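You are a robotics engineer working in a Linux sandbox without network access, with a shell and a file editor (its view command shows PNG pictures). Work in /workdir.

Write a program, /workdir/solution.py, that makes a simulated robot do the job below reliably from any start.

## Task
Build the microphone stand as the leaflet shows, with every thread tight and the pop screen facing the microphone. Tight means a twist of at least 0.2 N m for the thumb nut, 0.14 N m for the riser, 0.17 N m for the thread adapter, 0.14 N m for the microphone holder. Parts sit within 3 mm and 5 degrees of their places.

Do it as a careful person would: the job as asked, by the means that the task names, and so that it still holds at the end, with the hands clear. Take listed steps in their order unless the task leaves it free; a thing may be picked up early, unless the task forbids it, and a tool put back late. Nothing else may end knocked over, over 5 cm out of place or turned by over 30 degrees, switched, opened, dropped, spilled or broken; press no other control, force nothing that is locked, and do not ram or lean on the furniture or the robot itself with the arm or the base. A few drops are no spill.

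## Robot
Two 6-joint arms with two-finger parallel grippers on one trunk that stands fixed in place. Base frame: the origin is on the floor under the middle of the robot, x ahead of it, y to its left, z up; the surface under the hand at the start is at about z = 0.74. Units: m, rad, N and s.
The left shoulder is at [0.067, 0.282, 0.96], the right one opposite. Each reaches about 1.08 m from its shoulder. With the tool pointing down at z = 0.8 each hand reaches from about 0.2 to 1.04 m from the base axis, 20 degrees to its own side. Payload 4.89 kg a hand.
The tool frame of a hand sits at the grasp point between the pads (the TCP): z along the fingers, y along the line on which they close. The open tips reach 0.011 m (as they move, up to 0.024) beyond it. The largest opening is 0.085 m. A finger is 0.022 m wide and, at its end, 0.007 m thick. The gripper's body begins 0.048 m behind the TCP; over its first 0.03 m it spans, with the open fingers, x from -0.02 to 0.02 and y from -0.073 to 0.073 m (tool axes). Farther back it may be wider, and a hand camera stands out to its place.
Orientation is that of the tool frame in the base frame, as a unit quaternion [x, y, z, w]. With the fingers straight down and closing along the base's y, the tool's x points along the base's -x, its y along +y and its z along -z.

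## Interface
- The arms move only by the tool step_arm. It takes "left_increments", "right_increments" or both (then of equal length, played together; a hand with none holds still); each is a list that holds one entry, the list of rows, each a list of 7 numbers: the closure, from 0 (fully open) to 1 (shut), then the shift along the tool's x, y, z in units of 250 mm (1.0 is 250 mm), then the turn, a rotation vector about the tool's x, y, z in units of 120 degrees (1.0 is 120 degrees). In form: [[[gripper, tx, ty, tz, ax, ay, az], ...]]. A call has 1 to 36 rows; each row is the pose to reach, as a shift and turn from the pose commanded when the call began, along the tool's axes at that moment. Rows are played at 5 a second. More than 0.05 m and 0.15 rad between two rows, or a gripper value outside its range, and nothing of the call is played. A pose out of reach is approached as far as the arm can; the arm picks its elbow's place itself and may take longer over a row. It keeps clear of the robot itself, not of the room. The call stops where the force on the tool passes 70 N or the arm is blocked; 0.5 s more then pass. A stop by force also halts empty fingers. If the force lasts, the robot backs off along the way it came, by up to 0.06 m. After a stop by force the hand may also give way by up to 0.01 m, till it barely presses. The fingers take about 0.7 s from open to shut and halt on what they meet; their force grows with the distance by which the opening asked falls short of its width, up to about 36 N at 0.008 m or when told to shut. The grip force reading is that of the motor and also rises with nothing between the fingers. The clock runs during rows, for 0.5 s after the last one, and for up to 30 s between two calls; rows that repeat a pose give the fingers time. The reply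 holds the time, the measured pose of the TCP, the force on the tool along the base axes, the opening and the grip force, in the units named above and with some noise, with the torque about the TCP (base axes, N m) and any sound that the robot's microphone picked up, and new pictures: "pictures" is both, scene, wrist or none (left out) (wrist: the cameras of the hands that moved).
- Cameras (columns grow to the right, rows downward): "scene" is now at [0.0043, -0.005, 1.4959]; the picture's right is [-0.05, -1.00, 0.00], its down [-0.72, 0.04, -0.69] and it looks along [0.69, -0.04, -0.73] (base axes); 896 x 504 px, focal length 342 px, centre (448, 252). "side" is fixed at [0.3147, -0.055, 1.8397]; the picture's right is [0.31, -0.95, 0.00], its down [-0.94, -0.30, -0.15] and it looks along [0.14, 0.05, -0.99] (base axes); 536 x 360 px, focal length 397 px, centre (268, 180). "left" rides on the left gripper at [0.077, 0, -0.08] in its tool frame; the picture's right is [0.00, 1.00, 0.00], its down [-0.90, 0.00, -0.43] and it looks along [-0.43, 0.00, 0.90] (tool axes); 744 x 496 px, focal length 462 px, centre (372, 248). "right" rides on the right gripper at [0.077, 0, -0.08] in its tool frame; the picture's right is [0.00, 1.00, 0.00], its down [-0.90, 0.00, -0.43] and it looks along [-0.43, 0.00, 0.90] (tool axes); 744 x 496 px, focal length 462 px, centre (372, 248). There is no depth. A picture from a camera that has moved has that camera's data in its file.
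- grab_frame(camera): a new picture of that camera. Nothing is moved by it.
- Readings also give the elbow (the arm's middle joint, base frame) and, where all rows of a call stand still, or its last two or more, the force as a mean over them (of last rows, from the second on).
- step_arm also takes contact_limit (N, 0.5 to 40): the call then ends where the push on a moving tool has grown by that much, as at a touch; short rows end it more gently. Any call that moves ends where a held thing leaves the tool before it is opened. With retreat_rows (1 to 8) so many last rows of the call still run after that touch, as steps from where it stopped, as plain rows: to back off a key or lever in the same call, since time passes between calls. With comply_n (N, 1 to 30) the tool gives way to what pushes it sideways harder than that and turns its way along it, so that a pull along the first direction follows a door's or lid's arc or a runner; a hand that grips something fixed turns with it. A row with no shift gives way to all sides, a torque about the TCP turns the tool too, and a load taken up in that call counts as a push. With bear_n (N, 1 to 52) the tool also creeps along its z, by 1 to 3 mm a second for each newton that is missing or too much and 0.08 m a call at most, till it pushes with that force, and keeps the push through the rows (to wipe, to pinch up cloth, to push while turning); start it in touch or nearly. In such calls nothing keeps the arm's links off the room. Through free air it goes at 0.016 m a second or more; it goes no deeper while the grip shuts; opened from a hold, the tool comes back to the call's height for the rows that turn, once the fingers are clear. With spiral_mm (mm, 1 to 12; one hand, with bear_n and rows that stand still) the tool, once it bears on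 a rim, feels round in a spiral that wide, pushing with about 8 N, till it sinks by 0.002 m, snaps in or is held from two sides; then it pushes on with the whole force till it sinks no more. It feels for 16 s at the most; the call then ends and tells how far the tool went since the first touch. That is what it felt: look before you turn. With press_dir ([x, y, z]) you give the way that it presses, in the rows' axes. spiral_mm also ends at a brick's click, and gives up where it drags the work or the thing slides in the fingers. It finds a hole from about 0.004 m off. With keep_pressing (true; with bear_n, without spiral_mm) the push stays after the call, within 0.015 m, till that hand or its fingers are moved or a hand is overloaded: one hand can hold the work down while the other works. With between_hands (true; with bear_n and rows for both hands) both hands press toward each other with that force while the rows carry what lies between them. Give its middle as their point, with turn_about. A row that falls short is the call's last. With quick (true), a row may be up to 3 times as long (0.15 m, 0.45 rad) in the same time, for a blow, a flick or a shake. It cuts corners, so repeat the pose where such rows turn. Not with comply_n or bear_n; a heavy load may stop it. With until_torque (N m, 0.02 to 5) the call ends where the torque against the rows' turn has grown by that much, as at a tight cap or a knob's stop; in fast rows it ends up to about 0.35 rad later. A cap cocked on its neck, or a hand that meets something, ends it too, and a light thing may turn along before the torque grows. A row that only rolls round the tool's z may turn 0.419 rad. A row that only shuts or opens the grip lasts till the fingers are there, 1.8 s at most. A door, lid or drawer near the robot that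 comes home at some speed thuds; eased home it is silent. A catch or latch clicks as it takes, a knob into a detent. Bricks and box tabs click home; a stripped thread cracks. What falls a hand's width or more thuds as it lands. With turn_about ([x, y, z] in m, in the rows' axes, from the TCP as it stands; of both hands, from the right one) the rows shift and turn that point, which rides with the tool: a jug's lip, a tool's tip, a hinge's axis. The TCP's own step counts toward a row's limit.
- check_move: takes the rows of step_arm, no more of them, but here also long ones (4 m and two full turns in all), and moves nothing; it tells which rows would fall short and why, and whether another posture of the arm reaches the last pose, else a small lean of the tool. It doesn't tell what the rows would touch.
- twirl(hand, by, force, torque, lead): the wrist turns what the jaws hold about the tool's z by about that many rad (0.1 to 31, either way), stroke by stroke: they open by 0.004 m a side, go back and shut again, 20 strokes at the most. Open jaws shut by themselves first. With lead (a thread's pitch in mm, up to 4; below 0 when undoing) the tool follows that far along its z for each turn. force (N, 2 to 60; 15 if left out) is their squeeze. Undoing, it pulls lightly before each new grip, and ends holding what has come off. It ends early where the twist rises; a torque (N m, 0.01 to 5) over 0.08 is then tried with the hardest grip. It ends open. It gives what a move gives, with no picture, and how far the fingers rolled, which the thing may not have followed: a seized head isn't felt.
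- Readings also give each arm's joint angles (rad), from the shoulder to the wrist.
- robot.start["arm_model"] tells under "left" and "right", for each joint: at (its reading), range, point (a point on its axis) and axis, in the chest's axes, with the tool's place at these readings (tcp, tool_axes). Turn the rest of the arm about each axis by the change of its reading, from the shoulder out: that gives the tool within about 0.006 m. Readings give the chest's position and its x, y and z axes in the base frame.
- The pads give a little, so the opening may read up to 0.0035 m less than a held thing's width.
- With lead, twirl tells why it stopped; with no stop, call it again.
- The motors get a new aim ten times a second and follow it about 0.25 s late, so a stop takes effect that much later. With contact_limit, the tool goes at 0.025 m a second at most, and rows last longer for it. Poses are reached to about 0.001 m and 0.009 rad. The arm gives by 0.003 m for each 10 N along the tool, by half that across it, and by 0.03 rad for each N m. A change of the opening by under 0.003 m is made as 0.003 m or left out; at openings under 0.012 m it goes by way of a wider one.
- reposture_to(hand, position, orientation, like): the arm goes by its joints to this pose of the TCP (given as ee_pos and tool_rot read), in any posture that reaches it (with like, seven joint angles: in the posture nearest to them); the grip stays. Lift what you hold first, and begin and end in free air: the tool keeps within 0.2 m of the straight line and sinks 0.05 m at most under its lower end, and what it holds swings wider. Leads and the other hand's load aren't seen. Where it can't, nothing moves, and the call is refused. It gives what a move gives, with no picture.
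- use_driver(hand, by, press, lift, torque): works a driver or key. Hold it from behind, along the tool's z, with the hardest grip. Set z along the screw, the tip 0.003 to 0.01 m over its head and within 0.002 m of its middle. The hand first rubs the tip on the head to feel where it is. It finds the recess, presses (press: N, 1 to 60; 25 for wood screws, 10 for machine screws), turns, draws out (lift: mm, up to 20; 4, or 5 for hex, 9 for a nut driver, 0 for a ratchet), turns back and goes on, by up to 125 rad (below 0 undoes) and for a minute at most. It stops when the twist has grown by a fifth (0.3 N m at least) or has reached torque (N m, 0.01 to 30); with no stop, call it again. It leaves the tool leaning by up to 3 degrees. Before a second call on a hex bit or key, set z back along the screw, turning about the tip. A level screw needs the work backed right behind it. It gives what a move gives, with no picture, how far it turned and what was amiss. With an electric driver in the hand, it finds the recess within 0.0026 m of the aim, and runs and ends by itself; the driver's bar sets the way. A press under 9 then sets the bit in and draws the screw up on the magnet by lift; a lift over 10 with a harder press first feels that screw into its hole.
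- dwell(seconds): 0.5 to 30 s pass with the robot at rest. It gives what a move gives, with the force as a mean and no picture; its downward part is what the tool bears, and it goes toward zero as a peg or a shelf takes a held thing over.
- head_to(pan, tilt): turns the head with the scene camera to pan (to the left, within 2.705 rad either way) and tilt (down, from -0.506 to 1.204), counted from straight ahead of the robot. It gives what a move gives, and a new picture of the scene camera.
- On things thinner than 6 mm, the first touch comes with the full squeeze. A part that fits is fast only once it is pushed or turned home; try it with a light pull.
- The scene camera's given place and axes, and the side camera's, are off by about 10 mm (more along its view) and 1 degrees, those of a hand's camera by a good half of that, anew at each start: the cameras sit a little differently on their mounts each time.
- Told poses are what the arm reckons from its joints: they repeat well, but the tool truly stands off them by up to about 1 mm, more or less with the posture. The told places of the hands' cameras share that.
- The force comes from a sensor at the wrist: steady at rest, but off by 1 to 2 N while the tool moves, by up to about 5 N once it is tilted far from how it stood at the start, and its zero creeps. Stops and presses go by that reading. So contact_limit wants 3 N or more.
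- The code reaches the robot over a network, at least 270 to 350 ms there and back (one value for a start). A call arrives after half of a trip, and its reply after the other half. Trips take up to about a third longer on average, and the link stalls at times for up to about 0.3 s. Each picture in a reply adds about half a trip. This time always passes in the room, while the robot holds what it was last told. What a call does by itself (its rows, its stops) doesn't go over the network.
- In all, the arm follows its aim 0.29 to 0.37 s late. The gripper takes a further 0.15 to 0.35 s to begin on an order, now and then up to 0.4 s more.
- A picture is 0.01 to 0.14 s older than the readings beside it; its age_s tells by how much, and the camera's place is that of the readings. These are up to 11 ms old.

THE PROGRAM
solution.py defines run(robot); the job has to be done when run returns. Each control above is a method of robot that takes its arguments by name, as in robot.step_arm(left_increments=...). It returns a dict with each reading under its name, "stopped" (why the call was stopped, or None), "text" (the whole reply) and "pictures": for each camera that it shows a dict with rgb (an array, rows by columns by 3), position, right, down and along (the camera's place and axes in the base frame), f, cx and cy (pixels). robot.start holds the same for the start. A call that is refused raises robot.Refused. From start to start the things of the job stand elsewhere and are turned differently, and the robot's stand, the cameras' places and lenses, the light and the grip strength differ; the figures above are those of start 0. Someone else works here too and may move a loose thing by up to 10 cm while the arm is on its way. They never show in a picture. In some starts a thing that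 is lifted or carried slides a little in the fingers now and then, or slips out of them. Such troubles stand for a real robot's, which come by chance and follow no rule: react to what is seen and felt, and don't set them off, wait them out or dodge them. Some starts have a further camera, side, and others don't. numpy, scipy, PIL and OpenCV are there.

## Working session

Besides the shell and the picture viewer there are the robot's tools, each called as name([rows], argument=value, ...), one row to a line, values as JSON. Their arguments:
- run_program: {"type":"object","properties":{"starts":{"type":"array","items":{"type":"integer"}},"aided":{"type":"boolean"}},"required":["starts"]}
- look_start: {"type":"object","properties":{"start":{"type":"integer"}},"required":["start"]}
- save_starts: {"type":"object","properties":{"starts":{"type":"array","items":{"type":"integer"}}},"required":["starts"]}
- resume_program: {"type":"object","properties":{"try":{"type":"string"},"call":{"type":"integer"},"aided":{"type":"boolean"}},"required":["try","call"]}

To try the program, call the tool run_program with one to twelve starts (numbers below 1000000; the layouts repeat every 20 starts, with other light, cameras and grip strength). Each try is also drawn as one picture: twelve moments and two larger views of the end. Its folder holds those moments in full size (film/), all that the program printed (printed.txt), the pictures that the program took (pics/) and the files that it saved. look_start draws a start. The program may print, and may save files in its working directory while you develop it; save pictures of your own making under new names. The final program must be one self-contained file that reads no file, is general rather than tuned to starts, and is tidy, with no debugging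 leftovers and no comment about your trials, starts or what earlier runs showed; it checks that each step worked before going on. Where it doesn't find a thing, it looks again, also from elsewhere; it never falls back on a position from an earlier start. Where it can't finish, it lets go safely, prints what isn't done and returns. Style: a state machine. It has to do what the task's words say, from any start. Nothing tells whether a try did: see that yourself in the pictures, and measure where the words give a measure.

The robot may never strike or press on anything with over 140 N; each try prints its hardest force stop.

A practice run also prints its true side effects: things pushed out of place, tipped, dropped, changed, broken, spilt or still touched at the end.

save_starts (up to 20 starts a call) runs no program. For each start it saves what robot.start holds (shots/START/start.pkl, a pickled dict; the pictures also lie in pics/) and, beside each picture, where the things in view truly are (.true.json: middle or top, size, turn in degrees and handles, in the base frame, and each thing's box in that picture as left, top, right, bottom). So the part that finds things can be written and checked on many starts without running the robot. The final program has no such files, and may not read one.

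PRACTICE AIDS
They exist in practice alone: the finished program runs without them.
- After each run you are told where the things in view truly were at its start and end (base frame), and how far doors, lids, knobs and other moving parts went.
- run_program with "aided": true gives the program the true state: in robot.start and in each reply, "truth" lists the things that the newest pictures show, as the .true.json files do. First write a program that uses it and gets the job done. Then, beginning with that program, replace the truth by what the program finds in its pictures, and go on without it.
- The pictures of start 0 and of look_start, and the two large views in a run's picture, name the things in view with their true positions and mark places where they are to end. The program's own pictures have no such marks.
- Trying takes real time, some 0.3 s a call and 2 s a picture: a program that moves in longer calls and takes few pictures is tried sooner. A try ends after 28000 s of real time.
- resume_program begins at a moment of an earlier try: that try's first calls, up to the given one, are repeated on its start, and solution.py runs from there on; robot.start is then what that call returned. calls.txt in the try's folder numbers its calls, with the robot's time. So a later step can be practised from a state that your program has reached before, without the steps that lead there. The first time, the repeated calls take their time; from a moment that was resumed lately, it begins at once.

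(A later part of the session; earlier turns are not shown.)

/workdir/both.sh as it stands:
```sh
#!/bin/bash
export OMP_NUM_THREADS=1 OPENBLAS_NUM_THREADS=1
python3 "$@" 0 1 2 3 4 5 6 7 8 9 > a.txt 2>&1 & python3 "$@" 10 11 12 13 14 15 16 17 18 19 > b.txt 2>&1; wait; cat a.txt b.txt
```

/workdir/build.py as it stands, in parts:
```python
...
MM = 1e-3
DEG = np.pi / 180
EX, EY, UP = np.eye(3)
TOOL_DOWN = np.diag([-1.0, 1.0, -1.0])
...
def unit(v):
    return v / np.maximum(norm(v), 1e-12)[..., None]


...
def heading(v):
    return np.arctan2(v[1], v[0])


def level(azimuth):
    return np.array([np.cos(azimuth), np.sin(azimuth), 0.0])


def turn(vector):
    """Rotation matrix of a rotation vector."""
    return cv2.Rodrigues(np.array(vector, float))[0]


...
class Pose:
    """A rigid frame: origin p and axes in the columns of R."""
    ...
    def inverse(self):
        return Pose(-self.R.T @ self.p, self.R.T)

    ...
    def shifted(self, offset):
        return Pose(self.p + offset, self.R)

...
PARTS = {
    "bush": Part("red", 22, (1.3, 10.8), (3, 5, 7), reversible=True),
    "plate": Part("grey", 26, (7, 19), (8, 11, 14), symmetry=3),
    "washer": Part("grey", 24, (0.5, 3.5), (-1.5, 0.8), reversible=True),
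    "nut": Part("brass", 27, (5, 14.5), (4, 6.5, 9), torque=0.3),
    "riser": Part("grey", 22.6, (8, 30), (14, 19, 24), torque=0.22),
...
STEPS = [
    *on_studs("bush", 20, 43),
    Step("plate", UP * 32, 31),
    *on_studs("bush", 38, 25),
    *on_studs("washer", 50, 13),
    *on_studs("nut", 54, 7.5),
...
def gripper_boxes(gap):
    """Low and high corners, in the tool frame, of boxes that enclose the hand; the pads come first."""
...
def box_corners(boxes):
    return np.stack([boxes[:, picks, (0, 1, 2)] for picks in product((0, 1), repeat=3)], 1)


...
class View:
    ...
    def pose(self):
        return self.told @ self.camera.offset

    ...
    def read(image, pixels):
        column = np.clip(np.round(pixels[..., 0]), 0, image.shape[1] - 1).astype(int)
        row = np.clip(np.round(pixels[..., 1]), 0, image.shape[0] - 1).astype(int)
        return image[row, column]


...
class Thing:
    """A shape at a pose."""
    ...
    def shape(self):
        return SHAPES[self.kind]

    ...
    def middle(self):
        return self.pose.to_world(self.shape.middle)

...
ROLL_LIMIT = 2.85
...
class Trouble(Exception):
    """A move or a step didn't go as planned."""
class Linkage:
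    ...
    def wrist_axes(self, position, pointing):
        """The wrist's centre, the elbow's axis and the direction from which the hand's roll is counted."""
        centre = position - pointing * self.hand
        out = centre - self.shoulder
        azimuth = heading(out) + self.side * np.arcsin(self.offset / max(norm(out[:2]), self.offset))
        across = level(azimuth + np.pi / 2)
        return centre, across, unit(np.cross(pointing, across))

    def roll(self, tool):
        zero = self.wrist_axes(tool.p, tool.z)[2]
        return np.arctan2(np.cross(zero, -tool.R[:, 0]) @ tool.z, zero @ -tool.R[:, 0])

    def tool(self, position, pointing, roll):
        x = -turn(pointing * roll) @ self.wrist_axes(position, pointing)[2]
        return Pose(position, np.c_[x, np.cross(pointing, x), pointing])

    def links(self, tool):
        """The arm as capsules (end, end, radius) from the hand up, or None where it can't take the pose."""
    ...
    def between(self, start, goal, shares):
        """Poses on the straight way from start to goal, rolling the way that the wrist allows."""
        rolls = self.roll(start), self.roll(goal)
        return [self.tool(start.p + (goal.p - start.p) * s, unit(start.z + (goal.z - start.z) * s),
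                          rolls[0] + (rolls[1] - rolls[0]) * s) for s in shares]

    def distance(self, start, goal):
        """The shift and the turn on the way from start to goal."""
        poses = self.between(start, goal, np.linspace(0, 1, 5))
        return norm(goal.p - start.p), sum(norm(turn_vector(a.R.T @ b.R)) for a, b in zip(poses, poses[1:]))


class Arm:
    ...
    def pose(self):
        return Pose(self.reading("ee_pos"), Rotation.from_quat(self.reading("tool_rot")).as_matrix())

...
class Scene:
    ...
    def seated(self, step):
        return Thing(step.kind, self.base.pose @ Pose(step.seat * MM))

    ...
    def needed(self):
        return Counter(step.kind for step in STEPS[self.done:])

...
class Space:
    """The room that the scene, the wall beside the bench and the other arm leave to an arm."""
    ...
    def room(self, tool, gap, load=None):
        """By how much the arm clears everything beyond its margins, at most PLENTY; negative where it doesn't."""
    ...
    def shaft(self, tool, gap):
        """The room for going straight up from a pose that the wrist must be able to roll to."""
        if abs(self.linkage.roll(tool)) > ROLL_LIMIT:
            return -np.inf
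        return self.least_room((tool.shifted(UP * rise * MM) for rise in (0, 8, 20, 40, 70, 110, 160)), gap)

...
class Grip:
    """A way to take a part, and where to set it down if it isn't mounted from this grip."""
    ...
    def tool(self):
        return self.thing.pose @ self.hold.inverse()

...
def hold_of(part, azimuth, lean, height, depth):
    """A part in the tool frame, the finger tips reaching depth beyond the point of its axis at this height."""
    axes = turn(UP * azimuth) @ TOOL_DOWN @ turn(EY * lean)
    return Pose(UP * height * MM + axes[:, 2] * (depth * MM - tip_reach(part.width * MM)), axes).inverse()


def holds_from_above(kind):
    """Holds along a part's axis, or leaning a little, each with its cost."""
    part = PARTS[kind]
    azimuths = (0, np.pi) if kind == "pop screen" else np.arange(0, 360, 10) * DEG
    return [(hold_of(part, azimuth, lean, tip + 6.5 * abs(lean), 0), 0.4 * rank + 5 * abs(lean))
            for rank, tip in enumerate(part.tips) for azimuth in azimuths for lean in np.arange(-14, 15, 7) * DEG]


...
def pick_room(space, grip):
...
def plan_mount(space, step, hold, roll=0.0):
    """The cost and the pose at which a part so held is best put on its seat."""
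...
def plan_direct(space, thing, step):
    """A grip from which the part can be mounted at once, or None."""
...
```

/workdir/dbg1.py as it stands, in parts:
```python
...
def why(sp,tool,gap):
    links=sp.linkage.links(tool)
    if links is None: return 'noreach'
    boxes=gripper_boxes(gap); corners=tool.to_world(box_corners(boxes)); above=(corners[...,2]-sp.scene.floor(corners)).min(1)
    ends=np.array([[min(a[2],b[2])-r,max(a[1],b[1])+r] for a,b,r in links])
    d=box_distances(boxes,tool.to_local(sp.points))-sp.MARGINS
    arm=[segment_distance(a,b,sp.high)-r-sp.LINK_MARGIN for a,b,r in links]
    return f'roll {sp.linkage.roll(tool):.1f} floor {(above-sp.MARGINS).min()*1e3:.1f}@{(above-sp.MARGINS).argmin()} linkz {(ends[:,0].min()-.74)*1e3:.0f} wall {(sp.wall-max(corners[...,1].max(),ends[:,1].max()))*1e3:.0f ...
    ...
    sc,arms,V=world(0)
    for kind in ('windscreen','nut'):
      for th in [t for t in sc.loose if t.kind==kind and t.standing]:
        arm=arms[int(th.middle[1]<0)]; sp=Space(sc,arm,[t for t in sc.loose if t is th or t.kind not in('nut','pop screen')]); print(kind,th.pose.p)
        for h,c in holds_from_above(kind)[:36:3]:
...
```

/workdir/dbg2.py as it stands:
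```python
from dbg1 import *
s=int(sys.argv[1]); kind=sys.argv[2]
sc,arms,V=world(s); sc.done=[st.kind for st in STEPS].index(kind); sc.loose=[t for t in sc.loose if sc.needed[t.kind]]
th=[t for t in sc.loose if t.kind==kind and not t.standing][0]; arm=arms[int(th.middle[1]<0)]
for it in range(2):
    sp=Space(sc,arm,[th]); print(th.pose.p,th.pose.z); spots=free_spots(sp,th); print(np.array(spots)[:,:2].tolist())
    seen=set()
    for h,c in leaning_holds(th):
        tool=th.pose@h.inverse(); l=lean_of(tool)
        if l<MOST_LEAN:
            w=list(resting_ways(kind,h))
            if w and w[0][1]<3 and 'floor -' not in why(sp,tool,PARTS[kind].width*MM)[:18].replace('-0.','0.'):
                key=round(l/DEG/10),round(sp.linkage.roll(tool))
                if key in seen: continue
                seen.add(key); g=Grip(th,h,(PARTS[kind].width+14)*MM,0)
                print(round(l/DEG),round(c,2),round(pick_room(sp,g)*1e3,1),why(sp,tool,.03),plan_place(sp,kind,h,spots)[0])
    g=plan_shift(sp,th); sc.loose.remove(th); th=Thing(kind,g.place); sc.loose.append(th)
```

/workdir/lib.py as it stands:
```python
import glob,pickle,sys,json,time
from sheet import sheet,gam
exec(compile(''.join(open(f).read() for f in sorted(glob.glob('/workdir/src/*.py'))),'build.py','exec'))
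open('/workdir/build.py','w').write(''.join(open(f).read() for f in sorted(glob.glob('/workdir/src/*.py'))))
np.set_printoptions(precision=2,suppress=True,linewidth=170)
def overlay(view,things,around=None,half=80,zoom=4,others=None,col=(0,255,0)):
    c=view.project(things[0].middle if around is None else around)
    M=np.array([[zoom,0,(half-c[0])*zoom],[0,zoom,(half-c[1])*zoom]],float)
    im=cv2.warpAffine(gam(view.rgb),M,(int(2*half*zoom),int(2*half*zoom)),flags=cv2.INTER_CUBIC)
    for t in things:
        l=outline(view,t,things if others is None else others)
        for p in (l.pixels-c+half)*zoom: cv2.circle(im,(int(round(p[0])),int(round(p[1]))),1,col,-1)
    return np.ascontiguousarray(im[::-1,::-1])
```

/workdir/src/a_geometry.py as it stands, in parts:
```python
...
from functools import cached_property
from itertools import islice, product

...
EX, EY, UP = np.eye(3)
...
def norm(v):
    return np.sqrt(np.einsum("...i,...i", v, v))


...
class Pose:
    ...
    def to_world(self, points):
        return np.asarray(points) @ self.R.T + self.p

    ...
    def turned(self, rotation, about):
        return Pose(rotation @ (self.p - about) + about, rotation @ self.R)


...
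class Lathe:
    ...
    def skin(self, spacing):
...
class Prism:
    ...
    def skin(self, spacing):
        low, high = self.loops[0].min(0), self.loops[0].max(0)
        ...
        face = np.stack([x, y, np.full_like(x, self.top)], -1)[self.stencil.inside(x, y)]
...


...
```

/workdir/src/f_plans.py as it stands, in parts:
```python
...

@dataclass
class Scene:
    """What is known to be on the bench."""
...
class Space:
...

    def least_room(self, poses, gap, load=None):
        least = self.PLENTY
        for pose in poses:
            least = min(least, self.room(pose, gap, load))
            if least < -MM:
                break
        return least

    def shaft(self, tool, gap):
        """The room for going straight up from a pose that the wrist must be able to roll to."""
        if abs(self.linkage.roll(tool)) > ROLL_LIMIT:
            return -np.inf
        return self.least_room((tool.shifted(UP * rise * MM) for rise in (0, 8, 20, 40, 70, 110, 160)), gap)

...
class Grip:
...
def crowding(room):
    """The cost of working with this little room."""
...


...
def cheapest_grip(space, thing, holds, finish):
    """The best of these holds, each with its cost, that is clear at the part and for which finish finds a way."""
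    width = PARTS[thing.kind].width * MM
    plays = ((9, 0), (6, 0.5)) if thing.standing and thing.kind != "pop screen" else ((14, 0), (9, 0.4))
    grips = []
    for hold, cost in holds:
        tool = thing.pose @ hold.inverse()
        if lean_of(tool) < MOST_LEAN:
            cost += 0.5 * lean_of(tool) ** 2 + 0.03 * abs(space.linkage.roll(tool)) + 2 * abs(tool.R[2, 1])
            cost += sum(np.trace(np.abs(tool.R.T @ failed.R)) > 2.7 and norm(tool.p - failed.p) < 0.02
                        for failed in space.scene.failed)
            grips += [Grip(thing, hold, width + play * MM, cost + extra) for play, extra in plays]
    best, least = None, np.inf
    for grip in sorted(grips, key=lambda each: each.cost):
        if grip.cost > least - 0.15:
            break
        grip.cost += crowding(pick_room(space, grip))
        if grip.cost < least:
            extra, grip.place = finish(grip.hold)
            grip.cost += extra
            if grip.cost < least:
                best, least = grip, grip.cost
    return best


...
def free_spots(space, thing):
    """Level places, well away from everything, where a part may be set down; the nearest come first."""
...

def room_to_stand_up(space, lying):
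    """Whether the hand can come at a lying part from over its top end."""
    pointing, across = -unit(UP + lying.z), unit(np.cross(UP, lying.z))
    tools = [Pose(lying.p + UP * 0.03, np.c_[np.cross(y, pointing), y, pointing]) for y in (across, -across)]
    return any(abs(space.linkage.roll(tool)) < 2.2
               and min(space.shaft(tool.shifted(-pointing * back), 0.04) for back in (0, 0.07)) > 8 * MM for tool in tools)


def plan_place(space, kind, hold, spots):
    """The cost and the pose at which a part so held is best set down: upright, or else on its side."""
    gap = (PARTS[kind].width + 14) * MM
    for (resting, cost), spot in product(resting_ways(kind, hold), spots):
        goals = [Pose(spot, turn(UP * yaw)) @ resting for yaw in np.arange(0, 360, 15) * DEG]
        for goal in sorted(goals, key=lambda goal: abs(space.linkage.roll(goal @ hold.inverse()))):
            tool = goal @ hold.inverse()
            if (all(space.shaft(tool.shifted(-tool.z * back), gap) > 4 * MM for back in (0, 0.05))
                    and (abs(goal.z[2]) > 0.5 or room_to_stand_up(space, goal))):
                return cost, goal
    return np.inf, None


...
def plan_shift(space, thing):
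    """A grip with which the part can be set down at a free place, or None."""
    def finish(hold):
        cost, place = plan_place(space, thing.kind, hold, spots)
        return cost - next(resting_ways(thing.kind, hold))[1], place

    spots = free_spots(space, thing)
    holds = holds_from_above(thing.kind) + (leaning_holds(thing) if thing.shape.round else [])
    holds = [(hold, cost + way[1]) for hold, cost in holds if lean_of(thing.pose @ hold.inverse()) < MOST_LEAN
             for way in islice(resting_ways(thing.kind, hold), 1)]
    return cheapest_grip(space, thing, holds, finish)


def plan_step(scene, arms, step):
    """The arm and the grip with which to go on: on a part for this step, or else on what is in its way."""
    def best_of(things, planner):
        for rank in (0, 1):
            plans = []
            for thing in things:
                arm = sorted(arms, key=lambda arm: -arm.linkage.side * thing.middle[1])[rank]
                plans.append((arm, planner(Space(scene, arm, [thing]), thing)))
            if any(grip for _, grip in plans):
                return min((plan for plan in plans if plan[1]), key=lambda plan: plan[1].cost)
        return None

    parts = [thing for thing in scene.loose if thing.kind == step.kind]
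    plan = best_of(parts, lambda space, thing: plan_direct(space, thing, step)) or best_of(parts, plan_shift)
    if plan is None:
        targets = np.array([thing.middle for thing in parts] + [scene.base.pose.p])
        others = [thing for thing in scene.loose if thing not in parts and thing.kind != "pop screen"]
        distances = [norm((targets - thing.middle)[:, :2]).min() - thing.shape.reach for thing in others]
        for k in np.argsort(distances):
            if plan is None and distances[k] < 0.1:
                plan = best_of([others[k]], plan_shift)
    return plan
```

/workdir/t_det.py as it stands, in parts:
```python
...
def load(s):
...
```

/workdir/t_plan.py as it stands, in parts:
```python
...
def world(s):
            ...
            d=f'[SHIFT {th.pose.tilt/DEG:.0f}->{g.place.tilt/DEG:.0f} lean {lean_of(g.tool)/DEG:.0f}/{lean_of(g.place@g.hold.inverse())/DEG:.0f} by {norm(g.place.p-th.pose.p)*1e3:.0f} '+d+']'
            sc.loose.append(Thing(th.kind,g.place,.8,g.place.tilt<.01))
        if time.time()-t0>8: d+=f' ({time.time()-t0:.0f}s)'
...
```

```bash
cd /workdir && cat > dbg3.py <<'E'
from dbg1 import *
for s,kind in ((6,'pop screen'),(15,'pop screen'),(9,'pop screen'),(13,'pop screen'),(9,'windscreen')):
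    sc,arms,V=world(s); sc.done=[st.kind for st in STEPS].index(kind); sc.loose=[t for t in sc.loose if sc.needed[t.kind]]; step=STEPS[sc.done]
    th=[t for t in sc.loose if t.kind==kind][0]; arm=arms[1]; sp=Space(sc,arm,[th]); w=PARTS[kind].width*MM
    print(s,kind,th.pose.p,'seat',sc.seated(step).pose.p,'leaf',sc.fixtures['leaflet'].pose.p,heading(sc.fixtures['leaflet'].pose.R[:,0])/DEG)
    for h,c in holds_from_above(kind)[2:10:5]:
        g=Grip(th,h,w+.014,0); print('  pick',round(pick_room(sp,g)*1e3,1),why(sp,g.tool,g.opening),'|',why(sp,g.tool.shifted(UP*.16),g.opening))
        for k in (0,1):
            t=sc.seated(step).pose@Pose(R=turn(UP*np.pi*k))@h.inverse(); print('    mount',round(sp.shaft(t,w+.009)*1e3,1),why(sp,t,w+.009),'|',why(sp,t.shifted(UP*.16),w+.009))
    g=plan_direct(sp,th,step)
    if g:
        goal=plan_mount(sp,step,g.hold)[1].shifted(UP*(step.entry+14)*MM)@g.hold.inverse(); start=g.tool.shifted(UP*.03); load_=Thing(kind,g.hold)
        for height in np.arange(1.0,1.3,.05):
            up, over = [Pose([*pose.p[:2], max(height, pose.p[2])], pose.R) for pose in (start, goal)]
            print('   ',round(height,2),[round(sp.room(p,w,load_)*1e3,0) for p in sp.linkage.between(up,over,np.linspace(0,1,12))])
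E
python3 dbg3.py | sed 's/np.float64//g'
```

```text
6 pop screen [ 0.8  -0.26  0.75] seat [ 0.6  -0.02  0.76] leaf [ 0.87 -0.01  0.74] 1.1698204620127022
  pick 12.0 roll 1.6 floor 209.0@1 linkz 154 wall 735 hand 149.5@9 arm 218@0 | roll 1.6 floor 369.0@1 linkz 154 wall 735 hand 237.4@4 arm 333@0
    mount 12.0 roll 2.2 floor 208.5@1 linkz 154 wall 494 hand 13.7@4 arm 137@0 | roll 2.2 floor 368.5@1 linkz 154 wall 494 hand 152.4@0 arm 294@0
    mount 12.0 roll -0.9 floor 208.5@0 linkz 154 wall 540 hand 13.7@5 arm 137@0 | roll -0.9 floor 368.5@0 linkz 154 wall 540 hand 152.4@1 arm 294@0
  pick 12.0 roll -1.6 floor 209.0@0 linkz 154 wall 767 hand 149.5@9 arm 218@0 | roll -1.6 floor 369.0@0 linkz 154 wall 767 hand 237.4@5 arm 333@0
    mount 12.0 roll -0.9 floor 208.5@0 linkz 154 wall 540 hand 13.7@5 arm 137@0 | roll -0.9 floor 368.5@0 linkz 154 wall 540 hand 152.4@1 arm 294@0
    mount 12.0 roll 2.2 floor 208.5@1 linkz 154 wall 494 hand 13.7@4 arm 137@0 | roll 2.2 floor 368.5@1 linkz 154 wall 494 hand 152.4@0 arm 294@0
    1.0 [12.0, 12.0, 12.0, 12.0, 12.0, 12.0, 12.0, 12.0, (7.0), (-6.0), (-2.0), 12.0]
    1.05 [12.0, 12.0, 12.0, 12.0, 12.0, 12.0, 12.0, 12.0, (10.0), (-6.0), (1.0), 12.0]
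    1.1 [12.0, 12.0, 12.0, 12.0, 12.0, 12.0, 12.0, 12.0, (11.0), (-6.0), (1.0), 12.0]
    1.15 [12.0, 12.0, 12.0, 12.0, 12.0, 12.0, 12.0, 12.0, (11.0), (-6.0), (1.0), 12.0]
    1.2 [12.0, 12.0, 12.0, 12.0, 12.0, 12.0, 12.0, 12.0, (11.0), (-6.0), (1.0), 12.0]
    1.25 [-inf, -inf, -inf, -inf, 12.0, 12.0, 12.0, 12.0, 12.0, 12.0, 12.0, 12.0]
    1.3 [-inf, -inf, -inf, -inf, -inf, -inf, -inf, -inf, -inf, -inf, -inf, -inf]
15 pop screen [ 0.65 -0.15  0.75] seat [0.62 0.09 0.76] leaf [ 0.78 -0.01  0.74] -3.447619300463728
  pick 12.0 roll 1.8 floor 208.9@1 linkz 154 wall 725 hand 111.0@11 arm 212@0 | roll 1.8 floor 368.9@1 linkz 154 wall 725 hand 232.9@3 arm 338@0
    mount 12.0 roll -1.7 floor 208.5@0 linkz 154 wall 517 hand 13.7@4 arm 137@0 | roll -1.7 floor 368.5@0 linkz 154 wall 517 hand 152.4@0 arm 235@2
    mount 12.0 roll 1.5 floor 208.5@1 linkz 154 wall 489 hand 13.7@5 arm 137@0 | roll 1.5 floor 368.5@1 linkz 154 wall 489 hand 152.4@1 arm 235@2
  pick 12.0 roll -1.4 floor 208.9@0 linkz 154 wall 775 hand 151.6@10 arm 212@0 | roll -1.4 floor 368.9@0 linkz 154 wall 775 hand 232.9@2 arm 338@0
    mount 12.0 roll 1.5 floor 208.5@1 linkz 154 wall 489 hand 13.7@5 arm 137@0 | roll 1.5 floor 368.5@1 linkz 154 wall 489 hand 152.4@1 arm 235@2
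    mount 12.0 roll -1.7 floor 208.5@0 linkz 154 wall 517 hand 13.7@4 arm 137@0 | roll -1.7 floor 368.5@0 linkz 154 wall 517 hand 152.4@0 arm 235@2
    1.0 [(12.0), 12.0, 12.0, 12.0, 12.0, 12.0, 12.0, (11.0), (-6.0), (-6.0), (7.0), 12.0]
    1.05 [12.0, 12.0, 12.0, 12.0, 12.0, 12.0, 12.0, 12.0, (4.0), (-4.0), (10.0), 12.0]
    1.1 [12.0, 12.0, 12.0, 12.0, 12.0, 12.0, 12.0, 12.0, (4.0), (-4.0), (11.0), 12.0]
    1.15 [12.0, 12.0, 12.0, 12.0, 12.0, 12.0, 12.0, 12.0, (4.0), (-4.0), (11.0), 12.0]
    1.2 [12.0, 12.0, 12.0, 12.0, 12.0, 12.0, 12.0, 12.0, (4.0), (-2.0), (11.0), -inf]
    1.25 [12.0, 12.0, 12.0, 12.0, 12.0, 12.0, 12.0, 12.0, -inf, -inf, -inf, -inf]
    1.3 [12.0, 12.0, 12.0, -inf, -inf, -inf, -inf, -inf, -inf, -inf, -inf, -inf]
9 pop screen [ 0.9  -0.25  0.75] seat [ 0.74 -0.09  0.76] leaf [1.02 0.07 0.74] 10.927062632850653
  pick -inf roll 1.6 floor 209.1@1 linkz 154 wall 728 hand 178.0@11 arm 261@0 | noreach
    mount 12.0 roll -0.0 floor 208.5@0 linkz 154 wall 603 hand 13.7@4 arm 138@0 | roll -0.0 floor 368.5@0 linkz 154 wall 603 hand 152.4@0 arm 295@0
    mount -inf roll 3.1 floor 208.5@1 linkz 154 wall 603 hand 13.7@5 arm 138@0 | roll 3.1 floor 368.5@1 linkz 154 wall 603 hand 152.4@1 arm 295@0
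  pick -inf roll -1.5 floor 209.1@0 linkz 154 wall 763 hand 191.7@0 arm 261@0 | noreach
    mount -inf roll 3.1 floor 208.5@1 linkz 154 wall 603 hand 13.7@5 arm 138@0 | roll 3.1 floor 368.5@1 linkz 154 wall 603 hand 152.4@1 arm 295@0
    mount 12.0 roll -0.0 floor 208.5@0 linkz 154 wall 603 hand 13.7@4 arm 138@0 | roll -0.0 floor 368.5@0 linkz 154 wall 603 hand 152.4@0 arm 295@0
13 pop screen [ 0.75 -0.22  0.75] seat [0.77 0.03 0.76] leaf [ 0.83 -0.    0.74] -3.60804110446768
  pick 12.0 roll 1.7 floor 208.8@1 linkz 154 wall 743 hand 124.8@11 arm 201@0 | roll 1.7 floor 368.8@1 linkz 154 wall 743 hand 219.8@4 arm 319@0
    mount -inf roll -1.3 floor 208.5@0 linkz 154 wall 545 hand 13.7@4 arm 137@0 | noreach
    mount -inf roll 1.8 floor 208.5@1 linkz 154 wall 498 hand 13.7@5 arm 137@0 | noreach
  pick 12.0 roll -1.5 floor 208.8@0 linkz 154 wall 792 hand 132.1@9 arm 201@0 | roll -1.5 floor 368.8@0 linkz 154 wall 792 hand 219.8@5 arm 319@0
    mount -inf roll 1.8 floor 208.5@1 linkz 154 wall 498 hand 13.7@5 arm 137@0 | noreach
    mount -inf roll -1.3 floor 208.5@0 linkz 154 wall 545 hand 13.7@4 arm 137@0 | noreach
9 windscreen [ 0.91 -0.35  0.75] seat [ 0.72 -0.03  0.94] leaf [1.02 0.07 0.74] 10.927062632850653
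  pick -10.4 roll -0.1 floor 13.5@0 linkz 154 wall 806 hand 9.8@8 arm 7@0 | roll -0.1 floor 173.5@0 linkz 154 wall 804 hand -0.4@6 arm 104@0
    mount 11.2 roll 0.1 floor 189.3@0 linkz 154 wall 540 hand 11.2@0 arm 121@0 | roll 0.1 floor 349.3@0 linkz 154 wall 540 hand 146.0@0 arm 281@0
    mount -inf roll -3.1 floor 189.3@1 linkz 154 wall 540 hand 11.2@1 arm 121@0 | roll -3.1 floor 349.3@1 linkz 154 wall 540 hand 146.0@1 arm 281@0
  pick -9.6 roll -0.2 floor 13.5@0 linkz 154 wall 806 hand 10.5@8 arm 7@0 | roll -0.2 floor 173.5@0 linkz 154 wall 804 hand 0.4@6 arm 104@0
    mount 11.0 roll -0.1 floor 189.3@0 linkz 154 wall 541 hand 11.0@0 arm 121@0 | roll -0.1 floor 349.3@0 linkz 154 wall 541 hand 146.0@0 arm 281@0
    mount -inf roll 3.0 floor 189.3@1 linkz 154 wall 541 hand 11.0@1 arm 121@0 | roll 3.0 floor 349.3@1 linkz 154 wall 541 hand 146.0@1 arm 281@0
    1.0 [12.0, 12.0, (-2.0), (9.0), 12.0, 12.0, 12.0, 12.0, 12.0, 12.0, 12.0, 12.0]
    1.05 [-inf, 12.0, 12.0, 12.0, 12.0, 12.0, 12.0, 12.0, 12.0, 12.0, 12.0, 12.0]
    1.1 [-inf, -inf, -inf, 12.0, 12.0, 12.0, 12.0, 12.0, 12.0, 12.0, 12.0, 12.0]
    1.15 [-inf, -inf, -inf, -inf, -inf, -inf, 12.0, 12.0, 12.0, 12.0, 12.0, 12.0]
    1.2 [-inf, -inf, -inf, -inf, -inf, -inf, -inf, -inf, -inf, -inf, -inf, -inf]
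    1.25 [-inf, -inf, -inf, -inf, -inf, -inf, -inf, -inf, -inf, -inf, -inf, -inf]
    1.3 [-inf, -inf, -inf, -inf, -inf, -inf, -inf, -inf, -inf, -inf, -inf, -inf]
```

```bash
cd /workdir && python3 - <<'E'
s=open('src/f_plans.py').read()
i=s.index('    def shaft(self'); j=s.index('@dataclass\nclass Grip')
s=s[:i]+'''    def raised(self, tool, height):
        """The pose straight above this one, as near to that height as the arm reaches."""
        for z in np.arange(height, tool.p[2], -0.01):
            if self.linkage.links(Pose([*tool.p[:2], z], tool.R)):
                return Pose([*tool.p[:2], z], tool.R)
        return tool

    def shaft(self, tool, gap):
        """The room for going straight up from a pose that the wrist must be able to roll to."""
        if abs(self.linkage.roll(tool)) > ROLL_LIMIT:
            return -np.inf
        poses = chain((tool.shifted(UP * rise) for rise in (0, 0.008, 0.02, 0.045)),
                      (self.raised(tool, tool.p[2] + rise) for rise in (0.075, 0.11, 0.16)))
        return self.least_room(poses, gap)

    def way(self, waypoints):
        """Poses at short steps along the straight ways between the waypoints."""
        for start, goal in zip(waypoints, waypoints[1:]):
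            shift, rotation = self.linkage.distance(start, goal)
            yield from self.linkage.between(start, goal, np.linspace(0, 1, 3 + int(shift / 0.02 + rotation / 0.15)))

    def route(self, start, goal, gap, load=None):
        """Waypoints up, across and down, as low as is safe even if a loose part nearby has been moved."""
        line = np.linspace(start.p, goal.p, 12)[:, :2]
        tops = [thing.skin[:, 2].max() for thing in self.movable if norm(line - thing.middle[:2]).min() < 0.2]
        body = np.concatenate([box_corners(gripper_boxes(gap)).reshape(-1, 3)] + ([load.skin] if load else []))
        hang = max(-(body @ pose.R[2]).min() for pose in (start, goal))
        lowest = max(tops + [self.scene.bench.height + 0.04]) + 0.015 + hang
        heights = np.arange(lowest, max(lowest, 1.2) + 0.05, 0.025)
        detours = [np.zeros(3)] + [way * length for length in (0.1, 0.2) for way in (-EX, EX, EY, -EY)]
        best, best_room = None, -MM
        for height, detour in sorted(product(heights, detours), key=lambda each: each[0] + norm(each[1])):
            waypoints = [self.raised(pose, height) for pose in (start, goal)]
            if detour.any():
                half = self.linkage.between(*waypoints, [0.5])[0]
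                position = np.r_[half.p[:2], max(height, half.p[2])] + detour
                waypoints.insert(1, self.linkage.tool(position, half.z, self.linkage.roll(half)))
            room = self.least_room(self.way(waypoints), gap, load, best_room + MM)
            if room > best_room + MM:
                best, best_room = waypoints + [goal], room
            if best_room > self.PLENTY - 2 * MM:
                break
        if best is None:
            raise Trouble("there is no clear way for the arm")
        return best


'''+s[j:]
s=s.replace('''    def least_room(self, poses, gap, load=None):
        least = self.PLENTY
        for pose in poses:
            least = min(least, self.room(pose, gap, load))
            if least < -MM:''','''    def least_room(self, poses, gap, load=None, too_little=-MM):
        least = self.PLENTY
        for pose in poses:
            least = min(least, self.room(pose, gap, load))
            if least < too_little:''')
s=s.replace('''    spots = free_spots(space, thing)
    holds =''','''    if thing.kind == "pop screen":
        return None
    spots = free_spots(space, thing)
    holds =''')
s=s.replace('''thing not in parts and thing.kind != "pop screen"]''','''thing not in parts]''')
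open('src/f_plans.py','w').write(s)
s=open('src/a_geometry.py').read(); open('src/a_geometry.py','w').write(s.replace('import islice, product','import chain, islice, product'))
s=open('t_plan.py').read(); open('t_plan.py','w').write(s.replace("sc.loose.append(Thing(th.kind,g.place,.8,g.place.tilt<.01))","P=g.place\n            if P.z[2]<-.9: P=P.turned(turn(P.R[:,0]*np.pi),P.to_world(th.shape.middle))\n            sc.loose.append(Thing(th.kind,P,.8,P.tilt<.01))"))
E
python3 dbg2.py 5 riser; python3 dbg2.py 14 riser
```

```text
[ 0.64 -0.38  0.75] [ 0.95  0.3  -0.01]
[[0.6611695239288679, -0.4352238672419787], [0.6011695239288679, -0.4352238672419787], [0.7211695239288678, -0.4552238672419787], [0.6611695239288679, -0.4952238672419787], [0.6011695239288679, -0.4952238672419787], [0.5411695239288679, -0.4352238672419787], [0.7811695239288678, -0.4552238672419787], [0.5411695239288679, -0.4952238672419787], [0.8211695239288679, -0.4152238672419787], [0.8211695239288679, -0.4952238672419787]]
30 0.0 -11.3 roll 2.8 floor 0.1@2 linkz 131 wall 849 hand -11.3@11 arm 54@0 0.5483113556160756
[ 0.66 -0.44  0.75] [ 0.99 -0.16  0.  ]
[[0.6868329378081957, -0.4393939017812029], [0.7268329378081957, -0.4793939017812029], [0.6468329378081956, -0.4793939017812029], [0.6068329378081957, -0.4393939017812029], [0.7868329378081956, -0.45939390178120293], [0.6468329378081956, -0.39939390178120293], [0.5868329378081957, -0.4993939017812029], [0.5468329378081956, -0.4393939017812029], [0.8268329378081957, -0.4193939017812029], [0.8268329378081957, -0.4993939017812029]]
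40 0.0 -inf roll 3.1 floor 1.2@2 linkz 114 wall 857 hand 10.2@9 arm 99@0 0.3807717747333859
30 0.0 -inf roll 3.1 floor 0.4@2 linkz 132 wall 857 hand 14.3@9 arm 105@0 0.5483113556160756
[ 0.38 -0.18  0.76] [ 0.94 -0.35  0.01]
[[0.36630464086101533, -0.08663470141513707], [0.36630464086101533, -0.026634701415137074], [0.3863046408610153, 0.033365298584862924], [0.4263046408610153, -0.4866347014151371], [0.4863046408610153, -0.4866347014151371], [0.5463046408610153, -0.4866347014151371], [0.6663046408610154, 0.013365298584862934], [0.4063046408610153, -0.546634701415137], [0.6063046408610153, -0.4866347014151371], [0.4663046408610153, -0.546634701415137]]
49 0.0 -60.1 roll 0.3 floor -0.6@3 linkz 98 wall 710 hand -6.4@10 arm -60@0 0.24369393582936685
39 0.0 -26.4 roll -2.8 floor 0.5@2 linkz 123 wall 706 hand -15.0@11 arm -26@0 0.3807717747333859
29 0.0 -8.6 roll -2.7 floor 1.9@2 linkz 142 wall 704 hand -8.6@11 arm 15@0 0.5483113556160756
[ 0.37 -0.09  0.75] [0.77 0.63 0.  ]
[[0.3664442619779659, -0.07019098950858518], [0.3664442619779659, -0.010190989508585185], [0.666444261977966, 0.009809010491414819], [0.4264442619779659, -0.4701909895085852], [0.486444261977966, -0.4701909895085852], [0.5464442619779659, -0.4701909895085852], [0.706444261977966, 0.1698090104914148], [0.7464442619779659, -0.3701909895085852], [0.606444261977966, -0.4701909895085852], [0.726444261977966, -0.43019098950858514]]
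30 0.0 -inf roll 3.0 floor 0.4@2 linkz 131 wall 517 hand -31.2@11 arm 56@0 0.5483113556160756
```

```bash
cd /workdir && python3 - <<'E'
s=open('src/f_plans.py').read()
i=s.index('def room_to_stand_up'); j=s.index('def plan_place')
s=s[:i]+'''def room_to_stand_up(space, lying):
    """Whether the hand, its camera uppermost, can come at a lying part from over its top end."""
    across = unit(np.cross(lying.z, UP))
    for lean, back in product((45 * DEG, 58 * DEG), (0.015, 0.09)):
        pointing = -UP * np.cos(lean) - lying.z * np.sin(lean)
        tool = Pose(lying.p + UP * 0.02 - pointing * back, np.c_[np.cross(across, pointing), across, pointing])
        if abs(space.linkage.roll(tool)) > 2.2 or space.shaft(tool, 0.04) < 8 * MM:
            return False
    return True


'''+s[j:]
open('src/f_plans.py','w').write(s)
E
python3 -c "
import numpy as np
z=np.array([1.,0,0]);UP=np.array([0,0,1.]);a=np.cross(z,UP);p=-UP*.7-z*.7;print(np.cross(a,p))"
timeout 570 ./both.sh t_plan.py | grep -v park | sed 's/l:was c0.[56] r[23] t-2 h[0-9]* | //g'
```

```text
[ 0.7  0.  -0.7]
```

```bash
cd /workdir && pkill -f t_plan.py; sed -i 's/    across = unit(np.cross(lying.z, UP))/    across = unit(np.cross(UP, lying.z))/' src/f_plans.py; cat a.txt b.txt | cut -c1-600
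```

```text
10 park room [12, 12] wall 0.57
    37s l:bus c0.7 r3 t5 h116 | l:was c0.5 r2 t-2 h86 | l:nut c0.7 r5 t5 h115 | [SHIFT 11->0 lean 29/40 by 152 l:nut c1.7 r1 t8 h85] | [SHIFT 90->0 lean 30/60 by 214 r:ris c0.7 r7 t13 h300] | r:ada c0.6 r2 t4 h152
11 park room [12, 12] wall 0.57
    54s l:bus c0.2 r9 t3 h107 (8s) | l:bus c0.7 r5 t4 h83 | l:bus c1.2 r1 t3 h82 | l:was c0.5 r3 t-2 h104 | l:nut c0.8 r5 t5 h84 | [SHIFT 47->0 lean 9/50 by 120 l:nut c1.2 r4 t10 h85] | [SHIFT 85->0 lean 45/40 by 55 r:ris c0.6 r6 t8 h93] | r:mic c1.5 r3 t68 h357 | [SHIFT 24->0 lean 14/10 by 89 r:win c0.1 r12 t13 h97]
12 park room [12, 12] wall 0.57
    81s l:bus c0.2 r7 t3 h113 (9s) | l:bus c0.6 r4 t5 h84 | l:bus c1.3 r3 t6 h91 | l:bus c0.8 r9 t4 h89 | l:was c0.6 r2 t-2 h85 | [SHIFT 0->0 lean 30/30 by 165 r:ada c2.7 r-0 t12 h156] (17s) | [SHIFT 0->0 lean 0/0 by 161 r:mic c0.0 r12 t66 h158] (9s) | [SHIFT 90->0 lean 40/50 by 189 r:ris c0.7 r8 t14 h297]
```

```bash
cd /workdir && python3 - <<'E'
def sub(f,a,b,n=1):
    s=open(f).read(); assert s.count(a)>=1,(f,a); open(f,'w').write(s.replace(a,b) if n==0 else s.replace(a,b,n))
sub('src/f_plans.py','''    best, least = None, np.inf
    for grip in sorted(grips, key=lambda each: each.cost):
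        if grip.cost > least - 0.15:
            break
        grip.cost += crowding(pick_room(space, grip))
        if grip.cost < least:
            extra, grip.place = finish(grip.hold)
            grip.cost += extra
''','''    best, least, dead_ends = None, np.inf, Counter()
    for grip in sorted(grips, key=lambda each: each.cost):
        if grip.cost > least - 0.15:
            break
        lean = round(np.arctan2(grip.hold.z[0], grip.hold.z[2]), 2)
        grip.cost += crowding(pick_room(space, grip)) if dead_ends[lean] < 3 else np.inf
        if grip.cost < least:
            extra, grip.place = finish(grip.hold)
            dead_ends[lean] += extra == np.inf
            grip.cost += extra
''')
E
(./both.sh t_plan.py > plan.txt 2>&1 &) ; sleep 420; cat a.txt b.txt | grep -v park | sed 's/l:was c0.[56] r[23] t-2 h[0-9]* | //g'
```

```text
    32s [SHIFT 89->90 lean 1/0 by 194 l:bus c4.9 r3 t14 h87] | [SHIFT 90->180 lean 30/60 by 78 l:bus c1.3 r12 t2 h82] | l:nut c0.8 r6 t5 h84 | [SHIFT 44->0 lean 6/50 by 132 l:nut c1.1 r3 t10 h86] | r:win c0.9 r3 t13 h289
    126s l:bus c0.8 r4 t4 h83 (21s) | l:bus c0.9 r2 t5 h110 (25s) | l:bus c0.9 r2 t5 h85 (18s) | l:bus c0.8 r2 t5 h85 (12s) | l:bus c1.0 r2 t5 h110 (10s) | l:bus c1.0 r2 t5 h85 | l:nut c0.6 r4 t6 h111 | [SHIFT 11->0 lean 19/30 by 320 l:nut c1.3 r2 t7 h85] | [SHIFT 91->90 lean 1/0 by 150 r:ris c4.1 r4 t22 h155] | [SHIFT 90->0 lean 50/40 by 28 r:ris c0.6 r12 t13 h87] | [SHIFT 90->0 lean 40/50 by 53 r:ada c1.1 r12 t9 h150]
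    45s [SHIFT 38->0 lean 22/60 by 208 l:bus c2.2 r1 t9 h87] | l:nut c0.9 r6 t5 h84 | l:nut c0.7 r4 t5 h84 | [SHIFT 89->90 lean 1/0 by 80 l:nut c4.5 r6 t14 h84] | [SHIFT 90->0 lean 60/30 by 16 l:nut c1.1 r5 t6 h82] | [SHIFT 90->0 lean 40/50 by 161 r:ris c0.7 r10 t8 h150] | r:ada c0.7 r6 t5 h302 | [SHIFT 0->0 lean 40/40 by 206 r:hol c0.6 r4 t21 h313] (12s)
    39s [SHIFT 50->0 lean 9/50 by 66 l:nut c1.3 r4 t10 h85] | [SHIFT 90->90 lean 10/10 by 165 r:ris c4.3 r4 t11 h154] | [SHIFT 90->0 lean 40/50 by 28 l:ris c0.7 r12 t8 h88]
    33s l:bus c0.8 r7 t4 h104 | l:nut c0.8 r7 t5 h130 | r:ada c1.1 r3 t5 h177
    37s [SHIFT 33->0 lean 17/50 by 133 l:bus c2.0 r1 t8 h88] | [SHIFT 90->90 lean 0/0 by 58 r:ris c4.0 r8 t22 h156] | [SHIFT 90->0 lean 50/40 by 28 r:ris c0.6 r12 t13 h100] | [SHIFT 25->0 lean 15/10 by 89 r:win c0.1 r11 t13 h98]
    39s l:nut c0.8 r8 t5 h84 | [SHIFT 90->90 lean 10/10 by 244 r:ris c5.1 r3 t32 h180] | [SHIFT 90->0 lean 50/40 by 28 r:ris c0.6 r12 t13 h155]
    39s l:nut c2.5 r1 t6 h109 | [SHIFT 13->0 lean 27/40 by 120 l:nut c1.4 r2 t8 h85] | [SHIFT 90->0 lean 30/60 by 98 r:ris c0.7 r7 t14 h152] | r:ada c1.2 r3 t8 h205 | r:hol c2.8 r2 t28 h199 | r:mic c0.7 r4 t67 h233
    38s l:bus c0.7 r3 t5 h116 | l:nut c0.7 r5 t5 h115 | [SHIFT 11->0 lean 29/40 by 152 l:nut c1.7 r1 t8 h85] | [SHIFT 90->0 lean 30/60 by 214 r:ris c0.7 r7 t13 h300] | r:ada c0.6 r2 t4 h152
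    62s l:bus c0.2 r9 t3 h107 (9s) | l:bus c0.7 r5 t4 h83 | l:bus c1.2 r1 t3 h82 | l:nut c0.8 r5 t5 h84 | [SHIFT 47->0 lean 9/50 by 120 l:nut c1.2 r4 t10 h85] | [SHIFT 85->0 lean 45/40 by 55 r:ris c0.6 r6 t8 h93] | r:mic c1.5 r3 t68 h357 | [SHIFT 24->0 lean 14/10 by 89 r:win c0.1 r12 t13 h97]
    83s l:bus c0.2 r7 t3 h113 (10s) | l:bus c0.6 r4 t5 h84 | l:bus c1.3 r3 t6 h91 | l:bus c0.8 r9 t4 h89 | [SHIFT 0->0 lean 30/30 by 165 r:ada c2.7 r-0 t12 h156] (18s) | [SHIFT 0->0 lean 0/0 by 161 r:mic c0.0 r12 t66 h158] (9s) | [SHIFT 90->0 lean 40/50 by 189 r:ris c0.7 r8 t14 h297]
    82s l:bus c0.1 r6 t3 h87 (8s) | l:bus c0.1 r6 t3 h89 (8s) | l:bus c0.2 r6 t3 h83 (8s) | l:bus c1.8 r0 t5 h91 | [SHIFT 11->0 lean 19/30 by 108 l:nut c0.9 r3 t7 h86] | [SHIFT 90->90 lean 20/20 by 118 r:ris c6.2 r1 t6 h154] (11s) | [SHIFT 90->0 lean 50/40 by 14 r:ris c0.7 r12 t13 h93]
    36s l:bus c0.7 r12 t4 h83 | l:was c0.7 r2 t-2 h80 | [SHIFT 49->0 lean 1/50 by 81 l:nut c1.2 r3 t10 h86] | [SHIFT 89->90 lean 1/0 by 93 r:ris c4.0 r5 t22 h155] | [SHIFT 90->0 lean 50/40 by 28 r:ris c0.6 r12 t13 h87] | r:ada c0.7 r4 t5 h152
    54s l:bus c0.7 r4 t5 h115 | [SHIFT 90->90 lean 10/10 by 210 r:ris c5.1 r1 t10 h154] | [SHIFT 90->0 lean 50/40 by 28 l:ris c0.7 r10 t13 h93] | r:mic c1.4 r4 t68 h356 | [SHIFT 20->0 lean 10/10 by 88 r:win c0.1 r9 t13 h96]
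    40s l:nut c1.0 r1 t4 h108 | [SHIFT 91->0 lean 31/60 by 43 r:ris c0.7 r12 t13 h150] | r:mic c0.6 r11 t67 h233 | [SHIFT 29->0 lean 19/10 by 91 r:win c0.1 r10 t13 h97]
```

```bash
cd /workdir; cat a.txt b.txt | grep -c park; cat a.txt b.txt | grep -n "NO" | cut -c1-300; tail -4 a.txt | cut -c1-700; tail -6 b.txt | cut -c1-700; cat src/f_plans.py | sed -n 1,140p
```

```text
20
20:    30s l:bus c0.7 r5 t4 h104 | l:was c0.5 r3 t-2 h100 | l:nut c0.8 r5 t5 h83 | [SHIFT 45->0 lean 5/50 by 169 l:nut c1.3 r2 t10 h85] | pop screen NO PLAN
8 park room [12, 12] wall 0.62
    39s l:was c0.5 r3 t-2 h111 | [SHIFT 13->0 lean 27/40 by 71 l:nut c1.2 r2 t8 h86] | [SHIFT 90->90 lean 20/20 by 232 r:ris c4.6 r2 t24 h152] | [SHIFT 90->0 lean 50/40 by 28 r:ris c0.6 r12 t13 h156] | r:ada c2.2 r1 t6 h203
9 park room [12, 12] wall 0.57
    30s l:bus c0.7 r5 t4 h104 | l:was c0.5 r3 t-2 h100 | l:nut c0.8 r5 t5 h83 | [SHIFT 45->0 lean 5/50 by 169 l:nut c1.3 r2 t10 h85] | pop screen NO PLAN
17 park room [12, 12] wall 0.57
    29s l:was c0.5 r3 t-2 h85 | r:ada c0.5 r4 t7 h255 | r:hol c0.6 r7 t16 h187
18 park room [12, 12] wall 0.57
    41s l:was c0.5 r3 t-2 h104 | [SHIFT 90->90 lean 10/10 by 275 r:ris c5.6 r1 t34 h154] | [SHIFT 90->0 lean 50/40 by 20 l:ris c0.7 r5 t13 h87]
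19 park room [12, 12] wall 0.57
    57s l:bus c0.7 r4 t5 h115 | l:bus c0.7 r6 t4 h83 | l:was c0.6 r2 t-2 h110 | [SHIFT 0->0 lean 0/0 by 127 r:mic c0.0 r12 t66 h158] (10s) | [SHIFT 0->0 lean 0/0 by 140 r:win c0.0 r8 t12 h147] (10s) | [SHIFT 91->0 lean 41/50 by 137 r:ris c2.6 r0 t25 h276]


# ------------------------------------------------------------------------------------------------
# The scene, and the planning of grips and ways in it
# ------------------------------------------------------------------------------------------------

POP_IN_TRAY = Pose([0.085, 0.03, TRAY_HEIGHT], turn(-UP * np.pi / 2))
MOST_LEAN = 62 * DEG


@dataclass
class Scene:
    """What is known to be on the bench."""

    bench: Bench
    base: Thing
    fixtures: dict
    loose: list = field(default_factory=list)
    done: int = 0  # how many of the steps are done
    failed: list = field(default_factory=list)  # poses of the hand at which a grip has failed

    def seated(self, step):
        return Thing(step.kind, self.base.pose @ Pose(step.seat * MM))

    @property
    def stand(self):
        return [self.base] + [self.seated(step) for step in STEPS[:self.done]]

    @property
    def things(self):
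        return self.stand + list(self.fixtures.values()) + self.loose

    @property
    def needed(self):
        return Counter(step.kind for step in STEPS[self.done:])

    @property
    def missing(self):
        return self.needed - Counter(thing.kind for thing in self.loose)

    def floor(self, points):
        """The height of the bench, a tray or the base under each point."""
        height = BASE_HEIGHT * (norm(points[..., :2] - self.base.pose.p[:2]) < 76 * MM)
        for tray in (self.fixtures[kind] for kind in TRAYS):
            local = np.abs(tray.pose.to_local(points)[..., :2])
            height = np.maximum(height, TRAY_HEIGHT * (local < tray.shape.solids[0].loops[0].max(0)).all(-1))
        return self.bench.height + height

    def take_in(self, views, centre):
        """Brings the scene up to date with views of the region around the centre."""
        for kind in TRAYS:
            tray = self.fixtures[kind]
            if norm(tray.pose.p - centre) < 0.12:
                self.fixtures[kind] = find_tray(views, kind, tray.pose.p, (0.12, 0.12)) or tray
        unseen, confirmed, things = [], [], self.things
        for thing in self.loose:
            match, expected = agreement(views, thing, things)
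            if expected < 25:
                unseen.append(thing)
            elif match > 0.75 * thing.match:
                confirmed.append(thing)
        self.loose = confirmed + unseen
        if self.missing["pop screen"]:
            pop = Thing("pop screen", self.fixtures["collar tray"].pose @ POP_IN_TRAY, standing=True)
            fit_pose(views, pop, spans=(10, 6, 4, 3, 3, 2), slack=(0.002, 0.002, 0.0003, 0.01, 0.01, 0.05))
            pop.match, expected = agreement(views, pop)
            if pop.match > 0.35 and expected > 60:
                confirmed.append(pop)
                self.loose.append(pop)
        kinds = [kind for kind in self.needed if kind != "pop screen" or self.missing[kind]]
        found = find_parts(views, kinds, self.bench, self.things, centre, (0.25, 0.25))
        ranked = sorted(confirmed + found, key=lambda thing: -thing.match) + unseen
        self.loose = [thing for kind, count in self.needed.items()
                      for thing in [each for each in ranked if each.kind == kind][:count]]


class Space:
    """The room that the scene, the wall beside the bench and the other arm leave to an arm."""

    PLENTY = 12 * MM
    MARGINS = np.array([1.5] * 4 + [2.5] * 4 + [4, 4, 6, 6]) * MM  # for each of the hand's boxes
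    LINK_MARGIN = 12 * MM

    def __init__(self, scene, arm, without=()):
        self.scene, self.linkage = scene, arm.linkage
        points = np.concatenate([thing.skin for thing in scene.things if thing not in without])
        flush = [scene.floor(points + way * 4 * MM) > points[:, 2] - MM for way in (EX, -EX, EY, -EY)]
        self.things = points[~np.all(flush, 0)]
        self.points = np.concatenate([self.things, arm.keep_out])
        high = self.points[self.points[:, 2] > scene.bench.height + 0.04]
        self.high = high[np.unique(np.round(high / (10 * MM)), axis=0, return_index=True)[1]]
        self.movable = [thing for thing in scene.loose if thing not in without and thing.kind != "pop screen"]
        self.wall = scene.bench.high[1] + 12 * MM

    def room(self, tool, gap, load=None):
        """By how much the arm clears everything beyond its margins, at most PLENTY; negative where it doesn't."""
        links = self.linkage.links(tool)
        if links is None:
            return -np.inf
        boxes, margins = gripper_boxes(gap), self.MARGINS
        if load is not None:
            boxes, margins = np.concatenate([boxes, [[load.skin.min(0), load.skin.max(0)]]]), np.r_[margins, 0]
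        corners = tool.to_world(box_corners(boxes))
        above = (corners[..., 2] - self.scene.floor(corners)).min(1)
        ends = np.array([[min(a[2], b[2]) - radius, max(a[1], b[1]) + radius] for a, b, radius in links])
        if ((above < margins - MM).any() or ends[:, 0].min() < self.scene.bench.height + 0.035
                or max(corners[..., 1].max(), ends[:, 1].max()) > self.wall):
            return -np.inf
        local = tool.to_local(self.points)
        near = ((local > boxes.min((0, 1)) - 2 * self.PLENTY) & (local < boxes.max((0, 1)) + 2 * self.PLENTY)).all(1)
        hand = (box_distances(boxes, local[near]) - margins).min()
        high = self.high[self.high[:, 2] > ends[:, 0].min() - self.LINK_MARGIN - self.PLENTY]
        arm = min(segment_distance(a, b, high) - radius for a, b, radius in links) - self.LINK_MARGIN
        return min(hand, arm, self.PLENTY)

    def least_room(self, poses, gap, load=None, too_little=-MM):
        least = self.PLENTY
        for pose in poses:
            least = min(least, self.room(pose, gap, load))
            if least < too_little:
                break
        return least

    def raised(self, tool, height):
        """The pose straight above this one, as near to that height as the arm reaches."""
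        for z in np.arange(height, tool.p[2], -0.01):
            if self.linkage.links(Pose([*tool.p[:2], z], tool.R)):
                return Pose([*tool.p[:2], z], tool.R)
        return tool

    def shaft(self, tool, gap):
        """The room for going straight up from a pose that the wrist must be able to roll to."""
        if abs(self.linkage.roll(tool)) > ROLL_LIMIT:
            return -np.inf
        poses = chain((tool.shifted(UP * rise) for rise in (0, 0.008, 0.02, 0.045)),
                      (self.raised(tool, tool.p[2] + rise) for rise in (0.075, 0.11, 0.16)))
        return self.least_room(poses, gap)

    def way(self, waypoints):
        """Poses at short steps along the straight ways between the waypoints."""
```

```bash
cd /workdir && cat > dbg4.py <<'E'
from dbg1 import *
sc,arms,V=world(9); K=arms[1].linkage
def span(tool):
    centre, across, zero = K.wrist_axes(tool.p, tool.z); outward=across*K.side
    first=centre-zero*K.neck+outward*K.wrist
    return norm(first-K.shoulder-outward*(K.wrist-K.offset))/(K.upper+K.fore)
for r in (1.0,1.02,1.04,1.06): print(r,span(Pose(level(-20*DEG)*r+UP*.8,TOOL_DOWN)))
th=[t for t in sc.loose if t.kind=='pop screen'][0]
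for tip in (210,198):
  t=th.pose@hold_of(PARTS['pop screen'],0,0,tip,0).inverse()
  print(t.p,[round(span(t.shifted(UP*d)),3) for d in (0,.02,.045,.06,.09)])
print(vars(K))
E
python3 dbg4.py | sed 's/np.float64//g'
```

```text
1.0 0.9512864402092968
1.02 0.9736413971668458
1.04 0.9960858562673518
1.06 1.0186145056889402
[ 0.9  -0.25  0.98] [(0.97), (0.978), (0.989), (0.997), (1.012)]
[ 0.9  -0.25  0.97] [(0.965), (0.973), (0.984), (0.991), (1.006)]
{'side': -1, 'shoulder': array([ 0.06, -0.42,  0.96]), 'upper': (0.42500829813441815), 'fore': (0.392014378375423), 'offset': (0.13398996999999999), 'wrist': (0.12700035433021437), 'neck': (0.10003046000000008), 'hand': (0.24207003)}
```

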